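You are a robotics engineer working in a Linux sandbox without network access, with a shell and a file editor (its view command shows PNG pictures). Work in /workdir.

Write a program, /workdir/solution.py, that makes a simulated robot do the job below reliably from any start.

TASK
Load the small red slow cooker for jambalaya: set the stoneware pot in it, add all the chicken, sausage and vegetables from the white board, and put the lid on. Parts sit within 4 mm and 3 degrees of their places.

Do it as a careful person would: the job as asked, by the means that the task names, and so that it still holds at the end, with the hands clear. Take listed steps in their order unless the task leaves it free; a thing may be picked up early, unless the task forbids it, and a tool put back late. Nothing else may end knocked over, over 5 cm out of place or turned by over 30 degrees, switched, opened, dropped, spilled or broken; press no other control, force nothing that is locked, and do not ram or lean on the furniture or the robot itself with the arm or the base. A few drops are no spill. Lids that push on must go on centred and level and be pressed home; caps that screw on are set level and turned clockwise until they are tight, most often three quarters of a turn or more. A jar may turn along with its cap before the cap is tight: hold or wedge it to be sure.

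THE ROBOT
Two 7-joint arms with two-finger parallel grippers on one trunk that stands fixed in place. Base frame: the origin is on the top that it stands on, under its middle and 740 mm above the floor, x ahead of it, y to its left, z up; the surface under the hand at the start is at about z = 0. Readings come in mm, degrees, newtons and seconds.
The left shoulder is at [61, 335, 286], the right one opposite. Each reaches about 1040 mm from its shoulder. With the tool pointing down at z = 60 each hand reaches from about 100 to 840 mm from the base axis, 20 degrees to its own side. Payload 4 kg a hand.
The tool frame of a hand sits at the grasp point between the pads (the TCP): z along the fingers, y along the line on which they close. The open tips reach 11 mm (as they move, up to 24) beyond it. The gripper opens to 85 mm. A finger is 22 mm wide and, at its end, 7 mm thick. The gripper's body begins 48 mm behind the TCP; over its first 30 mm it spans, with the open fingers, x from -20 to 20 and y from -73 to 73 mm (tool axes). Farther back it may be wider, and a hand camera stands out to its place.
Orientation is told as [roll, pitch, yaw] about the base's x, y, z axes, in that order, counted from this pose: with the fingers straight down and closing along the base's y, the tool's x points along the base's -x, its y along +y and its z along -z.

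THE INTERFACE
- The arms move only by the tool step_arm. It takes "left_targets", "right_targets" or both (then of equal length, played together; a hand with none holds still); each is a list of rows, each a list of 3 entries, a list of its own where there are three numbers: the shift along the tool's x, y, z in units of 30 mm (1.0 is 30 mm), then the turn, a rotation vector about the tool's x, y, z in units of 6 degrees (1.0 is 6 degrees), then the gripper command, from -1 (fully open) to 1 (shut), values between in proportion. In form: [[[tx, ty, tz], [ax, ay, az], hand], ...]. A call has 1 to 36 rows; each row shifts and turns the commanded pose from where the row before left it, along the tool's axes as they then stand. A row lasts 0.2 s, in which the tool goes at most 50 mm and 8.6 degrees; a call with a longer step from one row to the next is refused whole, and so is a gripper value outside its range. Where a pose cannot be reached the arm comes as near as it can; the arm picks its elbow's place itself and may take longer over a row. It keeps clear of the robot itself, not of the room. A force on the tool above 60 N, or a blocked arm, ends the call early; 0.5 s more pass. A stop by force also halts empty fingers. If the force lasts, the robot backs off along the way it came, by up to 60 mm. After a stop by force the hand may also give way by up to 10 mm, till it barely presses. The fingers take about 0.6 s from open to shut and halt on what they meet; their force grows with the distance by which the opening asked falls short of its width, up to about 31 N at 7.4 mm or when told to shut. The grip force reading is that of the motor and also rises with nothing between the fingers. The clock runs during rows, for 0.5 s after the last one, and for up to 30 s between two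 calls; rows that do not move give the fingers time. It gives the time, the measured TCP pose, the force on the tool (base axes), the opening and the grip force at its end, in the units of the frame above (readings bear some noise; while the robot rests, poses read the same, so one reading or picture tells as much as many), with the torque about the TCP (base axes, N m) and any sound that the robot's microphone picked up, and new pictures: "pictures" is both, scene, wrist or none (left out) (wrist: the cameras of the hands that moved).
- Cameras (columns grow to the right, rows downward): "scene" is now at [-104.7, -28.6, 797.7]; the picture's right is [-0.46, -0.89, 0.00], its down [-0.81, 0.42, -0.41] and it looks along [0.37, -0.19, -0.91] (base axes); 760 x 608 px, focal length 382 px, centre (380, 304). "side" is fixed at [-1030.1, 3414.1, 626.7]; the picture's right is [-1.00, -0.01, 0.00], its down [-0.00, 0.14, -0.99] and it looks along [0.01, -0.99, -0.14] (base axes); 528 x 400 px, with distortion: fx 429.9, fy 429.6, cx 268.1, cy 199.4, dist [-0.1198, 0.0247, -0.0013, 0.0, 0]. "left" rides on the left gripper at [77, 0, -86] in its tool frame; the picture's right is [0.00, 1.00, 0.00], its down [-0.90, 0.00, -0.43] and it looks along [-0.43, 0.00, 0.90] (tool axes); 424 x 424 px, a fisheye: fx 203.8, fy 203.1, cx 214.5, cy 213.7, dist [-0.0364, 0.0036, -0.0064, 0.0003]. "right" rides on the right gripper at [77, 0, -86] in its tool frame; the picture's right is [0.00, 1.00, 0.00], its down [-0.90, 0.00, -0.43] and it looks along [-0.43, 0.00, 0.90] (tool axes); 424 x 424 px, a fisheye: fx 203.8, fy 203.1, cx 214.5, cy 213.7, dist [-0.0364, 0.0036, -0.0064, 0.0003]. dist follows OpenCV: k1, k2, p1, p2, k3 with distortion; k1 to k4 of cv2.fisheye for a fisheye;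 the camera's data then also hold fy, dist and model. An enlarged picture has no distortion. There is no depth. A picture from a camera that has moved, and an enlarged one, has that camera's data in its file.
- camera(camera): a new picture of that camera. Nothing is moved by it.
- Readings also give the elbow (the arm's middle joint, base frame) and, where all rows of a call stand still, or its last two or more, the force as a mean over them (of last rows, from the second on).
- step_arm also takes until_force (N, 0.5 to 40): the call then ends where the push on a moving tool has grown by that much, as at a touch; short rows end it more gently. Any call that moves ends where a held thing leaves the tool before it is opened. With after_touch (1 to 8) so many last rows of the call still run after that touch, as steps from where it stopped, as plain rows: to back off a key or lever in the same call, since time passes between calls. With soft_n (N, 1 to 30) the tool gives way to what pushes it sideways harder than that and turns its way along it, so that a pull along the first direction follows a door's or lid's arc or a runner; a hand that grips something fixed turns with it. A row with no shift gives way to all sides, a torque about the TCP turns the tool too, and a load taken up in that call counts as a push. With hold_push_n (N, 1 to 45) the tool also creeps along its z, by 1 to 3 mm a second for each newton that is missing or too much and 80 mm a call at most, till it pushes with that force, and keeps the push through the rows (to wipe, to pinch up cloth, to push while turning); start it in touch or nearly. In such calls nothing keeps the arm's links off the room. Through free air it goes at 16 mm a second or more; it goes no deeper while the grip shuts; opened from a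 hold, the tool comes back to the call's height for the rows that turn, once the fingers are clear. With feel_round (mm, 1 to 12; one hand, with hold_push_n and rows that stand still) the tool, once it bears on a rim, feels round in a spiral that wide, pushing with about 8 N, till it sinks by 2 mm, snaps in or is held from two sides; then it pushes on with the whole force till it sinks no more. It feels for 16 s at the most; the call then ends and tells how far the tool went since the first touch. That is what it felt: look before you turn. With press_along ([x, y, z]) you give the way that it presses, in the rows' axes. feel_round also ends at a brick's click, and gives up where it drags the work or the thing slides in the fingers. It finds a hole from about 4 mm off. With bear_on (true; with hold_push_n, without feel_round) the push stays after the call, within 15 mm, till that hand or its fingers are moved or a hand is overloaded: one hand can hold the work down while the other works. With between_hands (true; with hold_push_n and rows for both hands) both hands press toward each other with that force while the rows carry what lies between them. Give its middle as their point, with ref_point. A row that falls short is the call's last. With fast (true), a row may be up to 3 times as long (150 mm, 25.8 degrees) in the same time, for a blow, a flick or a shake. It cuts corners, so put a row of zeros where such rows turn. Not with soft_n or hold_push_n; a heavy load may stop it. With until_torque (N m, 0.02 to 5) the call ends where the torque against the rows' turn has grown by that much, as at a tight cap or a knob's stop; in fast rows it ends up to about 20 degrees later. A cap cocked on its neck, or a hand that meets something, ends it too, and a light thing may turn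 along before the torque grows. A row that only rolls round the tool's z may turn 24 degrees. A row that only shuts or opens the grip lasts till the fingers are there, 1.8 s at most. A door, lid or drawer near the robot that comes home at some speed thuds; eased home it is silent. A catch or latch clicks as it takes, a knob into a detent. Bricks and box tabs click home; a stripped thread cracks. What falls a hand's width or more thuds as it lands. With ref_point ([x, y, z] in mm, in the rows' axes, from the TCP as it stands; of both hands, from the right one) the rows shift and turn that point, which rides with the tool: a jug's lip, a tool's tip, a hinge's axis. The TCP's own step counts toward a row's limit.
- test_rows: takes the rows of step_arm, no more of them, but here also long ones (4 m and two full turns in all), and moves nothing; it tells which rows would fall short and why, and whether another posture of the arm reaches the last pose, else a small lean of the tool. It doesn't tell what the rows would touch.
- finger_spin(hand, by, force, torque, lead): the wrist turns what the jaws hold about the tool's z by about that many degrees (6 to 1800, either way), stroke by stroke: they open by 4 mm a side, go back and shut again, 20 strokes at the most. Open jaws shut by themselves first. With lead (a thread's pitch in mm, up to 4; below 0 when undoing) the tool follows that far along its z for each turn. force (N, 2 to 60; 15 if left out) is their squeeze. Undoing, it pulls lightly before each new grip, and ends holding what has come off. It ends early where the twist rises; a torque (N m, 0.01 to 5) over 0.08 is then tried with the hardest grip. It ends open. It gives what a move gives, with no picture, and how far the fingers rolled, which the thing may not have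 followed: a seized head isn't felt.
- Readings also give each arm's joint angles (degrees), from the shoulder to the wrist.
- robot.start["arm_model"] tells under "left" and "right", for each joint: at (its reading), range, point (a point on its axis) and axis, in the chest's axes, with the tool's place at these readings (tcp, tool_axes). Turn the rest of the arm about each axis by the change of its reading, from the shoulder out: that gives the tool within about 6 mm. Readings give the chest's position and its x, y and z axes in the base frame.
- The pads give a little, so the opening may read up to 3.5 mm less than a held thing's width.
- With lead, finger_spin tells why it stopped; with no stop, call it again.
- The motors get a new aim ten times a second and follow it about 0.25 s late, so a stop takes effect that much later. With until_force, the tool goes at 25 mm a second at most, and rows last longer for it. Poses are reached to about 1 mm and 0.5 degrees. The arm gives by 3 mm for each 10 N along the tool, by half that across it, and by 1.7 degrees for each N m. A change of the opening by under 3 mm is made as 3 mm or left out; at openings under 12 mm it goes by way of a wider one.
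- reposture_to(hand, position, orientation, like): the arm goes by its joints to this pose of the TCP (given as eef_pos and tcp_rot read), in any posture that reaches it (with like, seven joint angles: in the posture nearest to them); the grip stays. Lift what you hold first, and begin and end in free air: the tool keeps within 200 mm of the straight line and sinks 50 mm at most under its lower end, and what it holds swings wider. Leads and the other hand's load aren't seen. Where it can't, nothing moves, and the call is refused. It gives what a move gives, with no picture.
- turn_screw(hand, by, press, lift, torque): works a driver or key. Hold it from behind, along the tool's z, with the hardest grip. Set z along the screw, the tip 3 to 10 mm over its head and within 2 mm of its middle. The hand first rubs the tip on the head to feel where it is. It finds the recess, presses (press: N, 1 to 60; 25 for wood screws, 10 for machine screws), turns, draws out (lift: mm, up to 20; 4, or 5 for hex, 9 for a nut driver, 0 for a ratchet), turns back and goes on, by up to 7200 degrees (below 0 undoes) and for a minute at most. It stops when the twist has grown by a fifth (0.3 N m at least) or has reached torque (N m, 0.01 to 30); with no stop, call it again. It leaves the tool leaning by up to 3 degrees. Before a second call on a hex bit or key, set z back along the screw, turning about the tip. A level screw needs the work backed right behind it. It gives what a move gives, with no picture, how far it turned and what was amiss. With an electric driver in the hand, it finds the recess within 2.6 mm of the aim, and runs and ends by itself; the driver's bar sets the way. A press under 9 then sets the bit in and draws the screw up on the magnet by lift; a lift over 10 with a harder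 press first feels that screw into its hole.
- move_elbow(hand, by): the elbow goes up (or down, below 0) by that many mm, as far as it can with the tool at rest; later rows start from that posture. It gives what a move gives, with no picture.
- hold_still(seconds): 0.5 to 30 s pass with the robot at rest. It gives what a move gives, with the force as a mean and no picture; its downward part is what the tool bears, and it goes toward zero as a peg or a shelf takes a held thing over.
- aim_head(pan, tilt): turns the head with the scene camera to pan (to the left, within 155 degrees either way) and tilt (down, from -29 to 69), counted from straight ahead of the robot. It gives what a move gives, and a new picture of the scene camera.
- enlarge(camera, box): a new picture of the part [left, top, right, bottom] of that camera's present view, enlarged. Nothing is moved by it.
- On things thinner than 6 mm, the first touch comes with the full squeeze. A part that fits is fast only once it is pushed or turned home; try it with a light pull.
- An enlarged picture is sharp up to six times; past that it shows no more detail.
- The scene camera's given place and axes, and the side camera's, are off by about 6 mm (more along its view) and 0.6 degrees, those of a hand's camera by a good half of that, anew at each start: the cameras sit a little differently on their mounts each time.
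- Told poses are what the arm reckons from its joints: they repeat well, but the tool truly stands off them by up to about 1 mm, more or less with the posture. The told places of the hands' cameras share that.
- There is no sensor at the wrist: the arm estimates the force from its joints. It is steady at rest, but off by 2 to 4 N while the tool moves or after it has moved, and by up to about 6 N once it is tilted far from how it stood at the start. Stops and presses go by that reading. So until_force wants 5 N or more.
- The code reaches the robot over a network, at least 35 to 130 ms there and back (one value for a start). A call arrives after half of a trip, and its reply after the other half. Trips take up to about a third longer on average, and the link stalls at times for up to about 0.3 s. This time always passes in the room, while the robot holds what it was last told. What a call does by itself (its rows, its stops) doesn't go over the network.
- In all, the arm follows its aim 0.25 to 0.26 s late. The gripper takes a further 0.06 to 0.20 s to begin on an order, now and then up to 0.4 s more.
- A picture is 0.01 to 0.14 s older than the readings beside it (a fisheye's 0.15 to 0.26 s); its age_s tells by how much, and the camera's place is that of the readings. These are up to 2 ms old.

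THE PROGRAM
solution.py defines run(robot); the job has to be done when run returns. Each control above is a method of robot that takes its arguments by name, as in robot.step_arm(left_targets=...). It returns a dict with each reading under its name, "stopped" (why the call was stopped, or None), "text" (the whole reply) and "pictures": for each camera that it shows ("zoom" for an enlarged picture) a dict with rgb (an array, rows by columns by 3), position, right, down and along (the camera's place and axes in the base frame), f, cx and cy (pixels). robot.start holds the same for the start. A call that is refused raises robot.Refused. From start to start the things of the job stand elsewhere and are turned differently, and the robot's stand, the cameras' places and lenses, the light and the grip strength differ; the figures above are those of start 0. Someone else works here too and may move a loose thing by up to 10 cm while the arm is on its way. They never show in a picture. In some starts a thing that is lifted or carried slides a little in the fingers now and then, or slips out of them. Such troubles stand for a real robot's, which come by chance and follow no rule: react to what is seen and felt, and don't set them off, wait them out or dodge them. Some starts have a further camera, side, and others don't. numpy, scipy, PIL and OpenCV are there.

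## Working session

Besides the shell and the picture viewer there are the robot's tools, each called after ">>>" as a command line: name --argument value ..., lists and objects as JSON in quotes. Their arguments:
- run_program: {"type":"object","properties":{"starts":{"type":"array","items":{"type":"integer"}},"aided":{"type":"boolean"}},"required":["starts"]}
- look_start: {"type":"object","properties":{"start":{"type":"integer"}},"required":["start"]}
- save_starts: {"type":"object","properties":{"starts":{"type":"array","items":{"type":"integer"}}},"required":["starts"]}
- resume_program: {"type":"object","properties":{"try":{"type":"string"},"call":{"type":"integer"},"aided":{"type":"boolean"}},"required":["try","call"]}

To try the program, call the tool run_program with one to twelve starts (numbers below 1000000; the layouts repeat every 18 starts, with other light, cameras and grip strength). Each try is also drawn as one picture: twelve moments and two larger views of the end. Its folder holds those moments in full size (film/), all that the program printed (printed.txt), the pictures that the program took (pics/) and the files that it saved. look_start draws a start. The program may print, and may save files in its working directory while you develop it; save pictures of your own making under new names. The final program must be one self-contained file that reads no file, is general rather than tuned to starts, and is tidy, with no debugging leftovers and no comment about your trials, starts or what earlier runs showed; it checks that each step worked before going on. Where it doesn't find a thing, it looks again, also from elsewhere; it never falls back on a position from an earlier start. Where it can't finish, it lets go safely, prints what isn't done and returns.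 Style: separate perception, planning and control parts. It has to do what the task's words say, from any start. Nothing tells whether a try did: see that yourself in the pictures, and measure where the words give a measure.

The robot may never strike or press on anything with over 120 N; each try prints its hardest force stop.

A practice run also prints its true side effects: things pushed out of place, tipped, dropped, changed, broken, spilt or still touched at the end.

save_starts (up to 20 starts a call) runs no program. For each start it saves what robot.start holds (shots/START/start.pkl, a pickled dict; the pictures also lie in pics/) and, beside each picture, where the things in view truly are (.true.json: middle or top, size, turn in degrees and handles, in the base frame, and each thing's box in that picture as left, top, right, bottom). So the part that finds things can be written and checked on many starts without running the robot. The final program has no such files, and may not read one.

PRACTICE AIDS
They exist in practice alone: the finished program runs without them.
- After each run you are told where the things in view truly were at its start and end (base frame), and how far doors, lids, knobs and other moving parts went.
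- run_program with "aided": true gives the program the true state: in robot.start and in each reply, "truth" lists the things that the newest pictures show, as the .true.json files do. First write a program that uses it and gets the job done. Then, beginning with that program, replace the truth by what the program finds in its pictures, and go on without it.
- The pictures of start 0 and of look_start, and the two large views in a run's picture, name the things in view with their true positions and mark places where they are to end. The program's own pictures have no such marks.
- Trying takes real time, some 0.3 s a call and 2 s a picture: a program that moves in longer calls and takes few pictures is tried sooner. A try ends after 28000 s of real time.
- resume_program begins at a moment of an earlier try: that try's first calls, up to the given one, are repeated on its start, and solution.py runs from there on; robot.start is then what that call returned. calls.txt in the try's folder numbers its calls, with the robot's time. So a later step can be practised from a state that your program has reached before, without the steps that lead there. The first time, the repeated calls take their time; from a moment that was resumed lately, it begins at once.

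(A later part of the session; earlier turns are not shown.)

```bash
cd /workdir && for r in 007 008; do echo "=== $r"; awk '/^def run\(robot\)/,0' runs/${r}_start5/solution.py; cut -c1-230 runs/${r}_start5/printed.txt | head -60; done
```

```text
=== 007
def run(robot):
    resumed(robot,5)
    link=Link(robot);L,R=Arm(link,'left'),Arm(link,'right');R.opening=0
    k=np.array([362,-290,0.]);az=238;lean=40
    R.aim=rim_grip(k+UP*(POT_SEAT+25+90),az,lean,1)[0];show(R)
    R.move(R.aim.shifted(np.array([-2,2,-80])),speed=60);show(R,'low');potp(snap(link,'scene',k+150*UP,64))
    print(R.move(R.aim.shifted(-UP*30),speed=10,until_force=8));show(R,'touch');potp(snap(link,'scene',k+150*UP,64))
    R.move(R.aim.shifted(UP*3),speed=10);show(R,'back');
    out=heading(az);ax=np.cross(out,UP)
    piv=R.aim.p+R.aim.R[:,2]*24
    for i in range(4):
        R.move(R.aim.turned(piv,turn(ax,2)),spin=4,rest=2);show(R,'tilt');potp(link.call('camera',camera='right'))
    snap(link,'scene',k+150*UP,64)
    across=R.aim.R[:,1]
    R.move(R.aim.shifted(-across*6),opening=33,speed=10,rest=2);show(R,'open');potp(snap(link,'scene',k+150*UP,64))
    R.move(R.aim.shifted(-across*6),opening=45,speed=10,rest=2);show(R,'open');potp(snap(link,'right',R.aim.p,50))
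    for i in range(5):
        R.move(R.aim.shifted(out*5),speed=10);show(R,'out');potp(snap(link,'right',R.aim.p,50))
    R.move(R.aim.shifted(-R.aim.R[:,2]*60),speed=60);show(R,'away');potp(snap(link,'scene',k+150*UP,64))
resume keys ['chest axes', 'pictures', 'arm_model'] []
 r 54.8 [311.9, -371.5, 235.7] [-40.0, 0.0, 147.9] aimerr [0.7 0.1] F [-1.4, -0.2, -10.5] M [-0.76, 0.03, 0.01] w 19.5 33.8 q [-113.6, 17.2, -69.3, 130.1, -28.1, 56.1, 30.2] 
low r 57.2 [305.8, -368.4, 156.7] [-40.5, -0.3, 148.9] aimerr [3.7 1.1] F [-8.4, -2.0, -6.2] M [-0.49, 0.24, 0.82] w 19.5 33.7 q [-98.7, 31.5, -57.1, 137.6, -22.9, 36.2, 32.3] 
       black stoneware pot [357.0, -287.0, 123.0] 90.0 2 [[356.0, -406.0, 161.0], [356.0, -170.0, 169.0]]
stopped in row 6 (right hand): the force on the tool changed by as much as was asked; the commanded pose now lies on the row's line, as far along as the tool got
touch r 59.1 [305.0, -369.5, 148.5] [-40.8, -0.1, 149.2] aimerr [0. 0.] F [-4.3, -2.9, -7.8] M [-0.64, 0.13, 0.43] w 19.5 33.6 q [-97.8, 33.3, -55.9, 138.2, -22.3, 34.3, 33.3] stopped in row 6 (right hand): the force on the tool c
       black stoneware pot [355.0, -287.0, 115.0] 90.0 2 [[355.0, -407.0, 153.0], [354.0, -171.0, 161.0]]
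back r 60.4 [304.8, -368.9, 150.9] [-40.3, -0.3, 149.3] aimerr [0.9 0.6] F [-3.6, -2.2, -9.9] M [-0.86, 0.36, 0.41] w 19.5 33.6 q [-97.6, 32.4, -56.1, 138.0, -22.4, 35.0, 32.7] 
tilt r 62.2 [305.1, -368.2, 152.8] [-38.9, -0.2, 149.2] aimerr [1.1 0.1] F [-4.5, -3.3, -8.1] M [-0.51, 0.08, 0.43] w 19.5 33.9 q [-97.2, 30.5, -56.5, 138.0, -22.7, 35.2, 31.7] 
       black stoneware pot [355.0, -287.0, 116.0] 90.0 0 [[355.0, -406.0, 158.0], [355.0, -170.0, 159.0]]
tilt r 64.1 [305.5, -367.9, 152.9] [-36.9, 0.0, 149.3] aimerr [0.6 0.2] F [-5.3, -3.9, -7.5] M [-0.51, 0.0, 0.44] w 19.5 33.9 q [-96.1, 28.4, -56.6, 138.2, -22.8, 34.9, 30.5] 
       black stoneware pot [355.0, -288.0, 113.0] 90.0 2 [[356.0, -405.0, 158.0], [355.0, -169.0, 152.0]]
tilt r 65.9 [305.5, -366.7, 154.1] [-35.1, -0.3, 149.4] aimerr [1.6 0.4] F [-5.6, -3.7, -7.4] M [-0.34, -0.15, 0.41] w 19.5 33.2 q [-94.7, 26.2, -56.5, 138.0, -22.7, 35.3, 28.8] 
       black stoneware pot [354.0, -288.0, 111.0] 90.0 4 [[356.0, -404.0, 159.0], [355.0, -168.0, 148.0]]
tilt r 67.8 [305.8, -366.4, 154.6] [-33.4, -0.3, 149.5] aimerr [1.5 0.7] F [-6.0, -3.3, -7.5] M [-0.42, -0.17, 0.31] w 19.5 33.6 q [-93.4, 24.4, -56.4, 137.9, -22.5, 35.5, 27.3] 
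       black stoneware pot [353.0, -289.0, 109.0] 90.0 5 [[357.0, -403.0, 160.0], [355.0, -168.0, 142.0]]
open r 70.8 [310.0, -362.5, 156.6] [-32.5, -0.3, 148.9] aimerr [1.1 0.4] F [-4.4, -4.4, -4.1] M [0.03, -0.36, 0.1] w 34.6 3.5 q [-92.1, 23.0, -56.7, 138.0, -23.5, 35.1, 25.8] 
       black stoneware pot [353.0, -289.0, 97.0] 91.0 8 [[358.0, -401.0, 154.0], [353.0, -167.0, 124.0]]
open r 73.5 [312.3, -358.4, 159.5] [-32.5, -0.3, 148.9] aimerr [0.9 0.4] F [-3.9, -4.3, -4.7] M [0.07, -0.34, 0.16] w 46.1 3.2 q [-91.9, 22.3, -57.4, 137.9, -24.3, 35.3, 25.4] 
       black stoneware pot [352.0, -289.0, 97.0] 91.0 8 [[358.0, -401.0, 152.0], [354.0, -166.0, 125.0]]
out r 75.0 [310.3, -361.5, 159.5] [-32.6, -0.2, 148.9] aimerr [1.9 0.3] F [-1.2, -2.0, -5.3] M [0.06, -0.27, 0.2] w 45.4 1.6 q [-92.6, 22.4, -57.2, 137.8, -24.0, 35.7, 26.0] 
       black stoneware pot [350.0, -291.0, 97.0] 91.0 8 [[356.0, -404.0, 152.0], [351.0, -169.0, 127.0]]
out r 76.4 [307.4, -366.3, 159.3] [-32.6, -0.2, 148.9] aimerr [1.5 0.3] F [-1.1, -2.0, -5.9] M [0.07, -0.31, 0.18] w 45.4 1.9 q [-93.5, 22.5, -56.8, 137.6, -23.4, 36.4, 26.6] 
       black stoneware pot [351.0, -290.0, 94.0] 91.0 6 [[355.0, -404.0, 146.0], [351.0, -169.0, 125.0]]
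out r 77.9 [304.7, -370.9, 159.0] [-32.5, -0.2, 148.9] aimerr [1.5 0.4] F [-1.1, -1.7, -5.4] M [0.1, -0.18, 0.26] w 45.4 1.8 q [-94.3, 22.5, -56.4, 137.3, -22.9, 37.1, 27.1] 
       black stoneware pot [351.0, -290.0, 90.0] 91.0 4 [[353.0, -404.0, 140.0], [351.0, -169.0, 125.0]]
out r 79.3 [302.4, -375.1, 160.4] [-32.5, -0.3, 148.9] aimerr [1.5 0.4] F [0.3, -0.1, -0.9] M [0.08, -0.1, 0.22] w 45.1 0.0 q [-95.2, 22.3, -56.2, 136.9, -22.4, 38.2, 27.6] 
       black stoneware pot [351.0, -288.0, 84.0] 90.0 0 [[350.0, -406.0, 127.0], [351.0, -170.0, 127.0]]
out r 80.8 [300.2, -379.0, 160.3] [-32.5, -0.3, 148.9] aimerr [2.  0.4] F [0.6, 0.2, -0.9] M [0.06, -0.13, 0.21] w 45.1 0.0 q [-95.9, 22.4, -55.8, 136.7, -22.0, 38.7, 28.1] 
       black stoneware pot [351.0, -288.0, 84.0] 90.0 0 [[350.0, -406.0, 127.0], [351.0, -170.0, 127.0]]
away r 82.8 [283.5, -406.6, 211.1] [-32.5, -0.3, 148.8] aimerr [2.1 0.5] F [-0.9, -1.0, -1.2] M [0.08, -0.24, -0.02] w 45.1 0.0 q [-108.2, 13.5, -57.9, 129.8, -23.1, 56.5, 33.7] 
       black stoneware pot [351.0, -288.0, 84.0] 90.0 0 [[350.0, -406.0, 127.0], [351.0, -170.0, 127.0]]
=== 008
def run(robot):
    resumed(robot,5)
    link=Link(robot);L,R=Arm(link,'left'),Arm(link,'right');R.opening=0
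    k=np.array([362,-290,0.]);az=238;lean=40
    R.aim=rim_grip(k+UP*(POT_SEAT+25+90),az,lean,1)[0];show(R)
    k=np.array([346,-290,0.])
    R.move(R.aim.shifted(np.array([-18,2,0])),R.aim.shifted(np.array([-18,2,-80])),speed=60);show(R,'low');potp(link.call('camera',camera='right'))
    print(R.move(R.aim.shifted(-UP*30),speed=10,until_force=8));show(R,'touch');potp(link.call('camera',camera='right'))
    R.move(R.aim.shifted(UP*3),speed=10);show(R,'back');
    out=heading(az);ax=np.cross(out,UP)
    piv=R.aim.p+R.aim.R[:,2]*24
    for i in range(3):
        R.move(R.aim.turned(piv,turn(ax,2.5)),spin=4,rest=2);show(R,'tilt');potp(link.call('camera',camera='right'))
    across=R.aim.R[:,1]
    R.move(R.aim.shifted(-across*6),opening=33,speed=10,rest=2);show(R,'open');potp(link.call('camera',camera='right'))
    for i in range(5):
        R.move(R.aim.shifted(out*5),speed=10);show(R,'out');potp(link.call('camera',camera='right'))
    R.move(R.aim.shifted(-R.aim.R[:,2]*60),speed=60);show(R,'away');potp(link.call('camera',camera='right'))
    # lug pinch, push about
    g=Pose(k+heading(270)*106+UP*(POT_SEAT+100),down(180))
    R.move(R.aim.shifted(UP*60),g.shifted(UP*100),opening=65);show(R,'above')
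    R.move(g,speed=60);R.grip(0,3);show(R,'lug')
    for d in ([0,7,0],[0,-7,0],[0,0,0]):
        R.move(g.shifted(np.array(d)),speed=10,rest=2);show(R,'push');r=link.call('camera',camera='right');potp(r);potp(r,name='slow')
    for a in (4,-4,0):
        R.move(g.turned(k,turn(UP,a)),speed=10,rest=2);show(R,'turn');r=link.call('camera',camera='right');potp(r);potp(r,name='slow')
    R.grip(65);R.move(g.shifted(UP*100));r=link.call('camera',camera='right');potp(r);potp(r,name='slow')
    R.move(Pose(k+[77-154,0,330],down(180)));snap(link,'right',k+UP*130,90)
    R.move(Pose(k+[77-154+100,0,330],down(180)));snap(link,'right',k+UP*130,90)
    snap(link,'scene',k+UP*130,64)
resume keys ['chest axes', 'pictures', 'arm_model'] []
 r 54.8 [311.9, -371.5, 235.7] [-40.0, 0.0, 147.9] aimerr [0.7 0.1] F [-1.4, -0.2, -10.5] M [-0.76, 0.03, 0.01] w 19.5 33.8 q [-113.6, 17.2, -69.3, 130.1, -28.1, 56.1, 30.2] 
low r 57.8 [293.4, -369.3, 156.0] [-40.1, 0.0, 147.9] aimerr [0.2 0.1] F [-0.3, -1.0, -9.7] M [-0.64, 0.17, 0.22] w 19.5 33.7 q [-102.0, 30.5, -57.7, 139.4, -23.1, 36.0, 34.0] 
       black stoneware pot [346.0, -290.0, 121.0] 88.0 1 [[343.0, -408.0, 161.0], [350.0, -173.0, 166.0]]
stopped in row 8 (right hand): the force on the tool changed by as much as was asked; the commanded pose now lies on the row's line, as far along as the tool got
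touch r 60.1 [292.5, -369.8, 145.6] [-40.0, 0.0, 147.9] aimerr [0. 0.] F [-1.3, -0.8, -7.9] M [-0.68, 0.0, 0.2] w 19.5 33.0 q [-100.4, 32.4, -55.9, 140.2, -22.5, 33.4, 34.6] stopped in row 8 (right hand): the force on the tool cha
       black stoneware pot [345.0, -290.0, 111.0] 88.0 1 [[342.0, -409.0, 150.0], [348.0, -173.0, 156.0]]
back r 61.4 [293.6, -368.9, 148.6] [-40.1, -0.1, 147.9] aimerr [1.4 0.1] F [-1.3, -0.5, -10.8] M [-0.65, -0.06, 0.11] w 19.5 33.1 q [-100.6, 31.8, -56.4, 139.9, -22.9, 34.1, 34.4] 
tilt r 63.4 [294.0, -368.4, 149.1] [-37.7, -0.1, 148.1] aimerr [1.3 0.3] F [-1.2, -0.7, -11.5] M [-0.55, -0.1, 0.08] w 19.5 33.5 q [-99.1, 29.2, -56.5, 139.9, -23.0, 34.1, 32.7] 
       black stoneware pot [346.0, -289.0, 111.0] 89.0 1 [[344.0, -407.0, 154.0], [349.0, -171.0, 152.0]]
tilt r 65.4 [294.6, -368.0, 150.4] [-35.2, 0.1, 148.0] aimerr [1.4 0.2] F [-0.7, -0.7, -11.4] M [-0.56, 0.01, 0.03] w 19.5 33.6 q [-97.9, 26.2, -57.0, 140.2, -23.4, 34.0, 31.0] 
       black stoneware pot [346.0, -291.0, 107.0] 88.0 3 [[344.0, -406.0, 156.0], [351.0, -171.0, 144.0]]
tilt r 67.5 [294.7, -366.8, 150.7] [-32.8, 0.0, 148.3] aimerr [1.2 0.5] F [-1.1, -0.8, -11.1] M [-0.54, 0.04, -0.03] w 19.5 33.4 q [-96.0, 23.6, -56.9, 140.0, -23.2, 34.2, 28.9] 
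       black stoneware pot [344.0, -291.0, 104.0] 89.0 6 [[345.0, -405.0, 156.0], [349.0, -170.0, 136.0]]
open r 69.9 [297.4, -364.7, 153.2] [-32.7, 0.1, 148.3] aimerr [1.7 0.5] F [-3.1, -5.8, -5.7] M [-0.01, -0.31, -0.01] w 34.6 3.1 q [-95.7, 22.9, -57.4, 139.9, -23.8, 34.4, 28.5] 
       black stoneware pot [348.0, -286.0, 91.0] 89.0 5 [[348.0, -401.0, 141.0], [353.0, -165.0, 126.0]]
out r 71.4 [295.6, -366.3, 152.4] [-32.8, 0.0, 148.3] aimerr [2.5 0.5] F [-1.1, -2.8, -5.8] M [0.04, -0.22, 0.03] w 33.6 1.8 q [-96.1, 23.2, -57.1, 139.8, -23.5, 34.6, 28.9] 
       black stoneware pot [346.0, -287.0, 91.0] 89.0 5 [[346.0, -402.0, 141.0], [351.0, -167.0, 126.0]]
out r 72.9 [293.2, -370.5, 153.1] [-32.8, 0.0, 148.3] aimerr [2.5 0.5] F [-0.5, -1.9, -3.6] M [-0.08, -0.09, 0.1] w 33.6 0.9 q [-97.0, 23.1, -56.8, 139.5, -23.0, 35.4, 29.4] 
       black stoneware pot [346.0, -287.0, 88.0] 89.0 3 [[346.0, -403.0, 136.0], [350.0, -167.0, 126.0]]
out r 74.3 [290.4, -374.5, 152.8] [-32.8, 0.0, 148.3] aimerr [2.6 0.5] F [-0.5, -0.8, -4.4] M [-0.09, -0.2, -0.04] w 33.6 0.8 q [-97.8, 23.2, -56.4, 139.3, -22.4, 36.0, 30.0] 
       black stoneware pot [346.0, -288.0, 87.0] 89.0 2 [[344.0, -405.0, 132.0], [349.0, -169.0, 126.0]]
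out r 75.8 [287.6, -378.8, 153.1] [-32.9, 0.0, 148.2] aimerr [2.3 0.5] F [-0.3, -0.8, -0.1] M [0.04, -0.15, 0.01] w 33.3 0.1 q [-98.7, 23.3, -56.1, 139.1, -21.9, 36.7, 30.6] 
       black stoneware pot [344.0, -290.0, 84.0] 89.0 0 [[342.0, -408.0, 127.0], [346.0, -172.0, 127.0]]
out r 77.2 [285.2, -383.5, 153.4] [-32.8, 0.0, 148.3] aimerr [2.2 0.5] F [-0.1, -0.3, -1.2] M [0.08, -0.11, 0.04] w 33.3 0.2 q [-99.4, 23.3, -55.7, 138.6, -21.3, 37.6, 31.0] 
       black stoneware pot [344.0, -290.0, 84.0] 89.0 0 [[342.0, -408.0, 127.0], [346.0, -172.0, 127.0]]
away r 79.3 [268.1, -410.7, 204.0] [-32.7, 0.0, 148.2] aimerr [2.3 0.4] F [0.0, 0.2, -1.2] M [0.06, -0.14, 0.05] w 33.3 0.1 q [-112.1, 14.0, -58.1, 131.5, -22.3, 55.9, 36.7] 
       black stoneware pot [344.0, -290.0, 84.0] 89.0 0 [[342.0, -408.0, 127.0], [346.0, -172.0, 127.0]]
above r 82.4 [347.9, -394.7, 236.1] [-0.1, 0.1, -180.0] aimerr [2.3 0.1] F [-1.5, 1.2, 0.2] M [-0.28, -0.24, 0.02] w 65.3 0.1 q [-73.8, 11.8, -69.5, 115.9, 12.5, 60.5, -1.5] 
lug r 86.5 [347.3, -394.8, 136.2] [-0.2, 0.1, 179.9] aimerr [1.8 0.2] F [-1.2, 0.9, 0.5] M [-0.15, -0.17, 0.23] w 43.2 33.7 q [-56.7, 23.7, -55.9, 126.9, 29.0, 43.0, -19.0] 
push r 88.5 [348.9, -390.6, 136.4] [-0.3, 0.1, -179.8] aimerr [3.3 0.4] F [-0.1, -7.8, 0.1] M [-0.03, -0.28, 0.19] w 43.2 33.6 q [-56.0, 23.8, -55.9, 126.8, 28.8, 43.0, -19.3] 
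       black stoneware pot [345.0, -286.0, 84.0] 89.0 0 [[343.0, -404.0, 127.0], [346.0, -168.0, 127.0]]
       small red slow cooker [354.0, -290.0, 59.0] -91.0 0 None
push r 91.1 [348.4, -399.1, 136.4] [-0.7, 0.0, -179.7] aimerr [4.6 0.8] F [-1.4, 5.0, 4.2] M [0.17, -0.23, 0.07] w 43.2 33.0 q [-57.9, 24.2, -56.0, 126.4, 28.6, 43.3, -17.1] 
       black stoneware pot [344.0, -294.0, 84.0] 89.0 0 [[342.0, -412.0, 127.0], [346.0, -176.0, 127.0]]
       small red slow cooker [354.0, -290.0, 59.0] -91.0 0 None
push r 93.2 [348.4, -395.7, 136.5] [-0.6, 0.0, -179.8] aimerr [2.5 0.6] F [-0.6, -3.9, 3.7] M [0.26, -0.27, 0.18] w 43.2 33.9 q [-57.1, 24.0, -55.9, 126.5, 28.5, 43.2, -17.8] 
       black stoneware pot [344.0, -291.0, 84.0] 89.0 0 [[343.0, -409.0, 127.0], [346.0, -173.0, 127.0]]
       small red slow cooker [354.0, -290.0, 59.0] -91.0 0 None
turn r 95.2 [354.8, -393.7, 136.6] [-0.7, 0.2, -176.4] aimerr [2.5 0.8] F [-1.4, -0.8, 4.1] M [0.33, -0.31, -0.15] w 43.2 33.1 q [-56.6, 24.9, -56.3, 125.7, 29.4, 43.7, -15.7] 
       black stoneware pot [345.0, -289.0, 84.0] 92.0 0 [[350.0, -407.0, 127.0], [341.0, -171.0, 127.0]]
       small red slow cooker [354.0, -290.0, 59.0] -91.0 0 None
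turn r 98.1 [341.4, -393.6, 136.7] [-0.7, 0.0, 176.6] aimerr [3.6 0.9] F [-0.4, 0.1, 3.6] M [0.47, -0.32, 0.25] w 43.2 33.2 q [-57.0, 22.5, -55.0, 127.7, 26.8, 42.2, -19.8] 
       black stoneware pot [344.0, -288.0, 84.0] 86.0 0 [[335.0, -406.0, 127.0], [353.0, -171.0, 127.0]]
       small red slow cooker [354.0, -290.0, 59.0] -91.0 0 None
turn r 100.2 [347.6, -394.1, 136.7] [-0.8, 0.1, 179.5] aimerr [2.6 0.9] F [-1.3, 0.0, 4.6] M [0.33, -0.18, -0.05] w 43.2 33.0 q [-56.9, 23.5, -55.4, 126.8, 27.7, 42.7, -17.7] 
       black stoneware pot [345.0, -289.0, 84.0] 88.0 0 [[342.0, -407.0, 127.0], [348.0, -171.0, 127.0]]
       small red slow cooker [354.0, -290.0, 59.0] -91.0 0 None
       black stoneware pot [345.0, -289.0, 84.0] 88.0 0 [[342.0, -407.0, 127.0], [348.0, -171.0, 127.0]]
       small red slow cooker [354.0, -290.0, 59.0] -91.0 0 None
```

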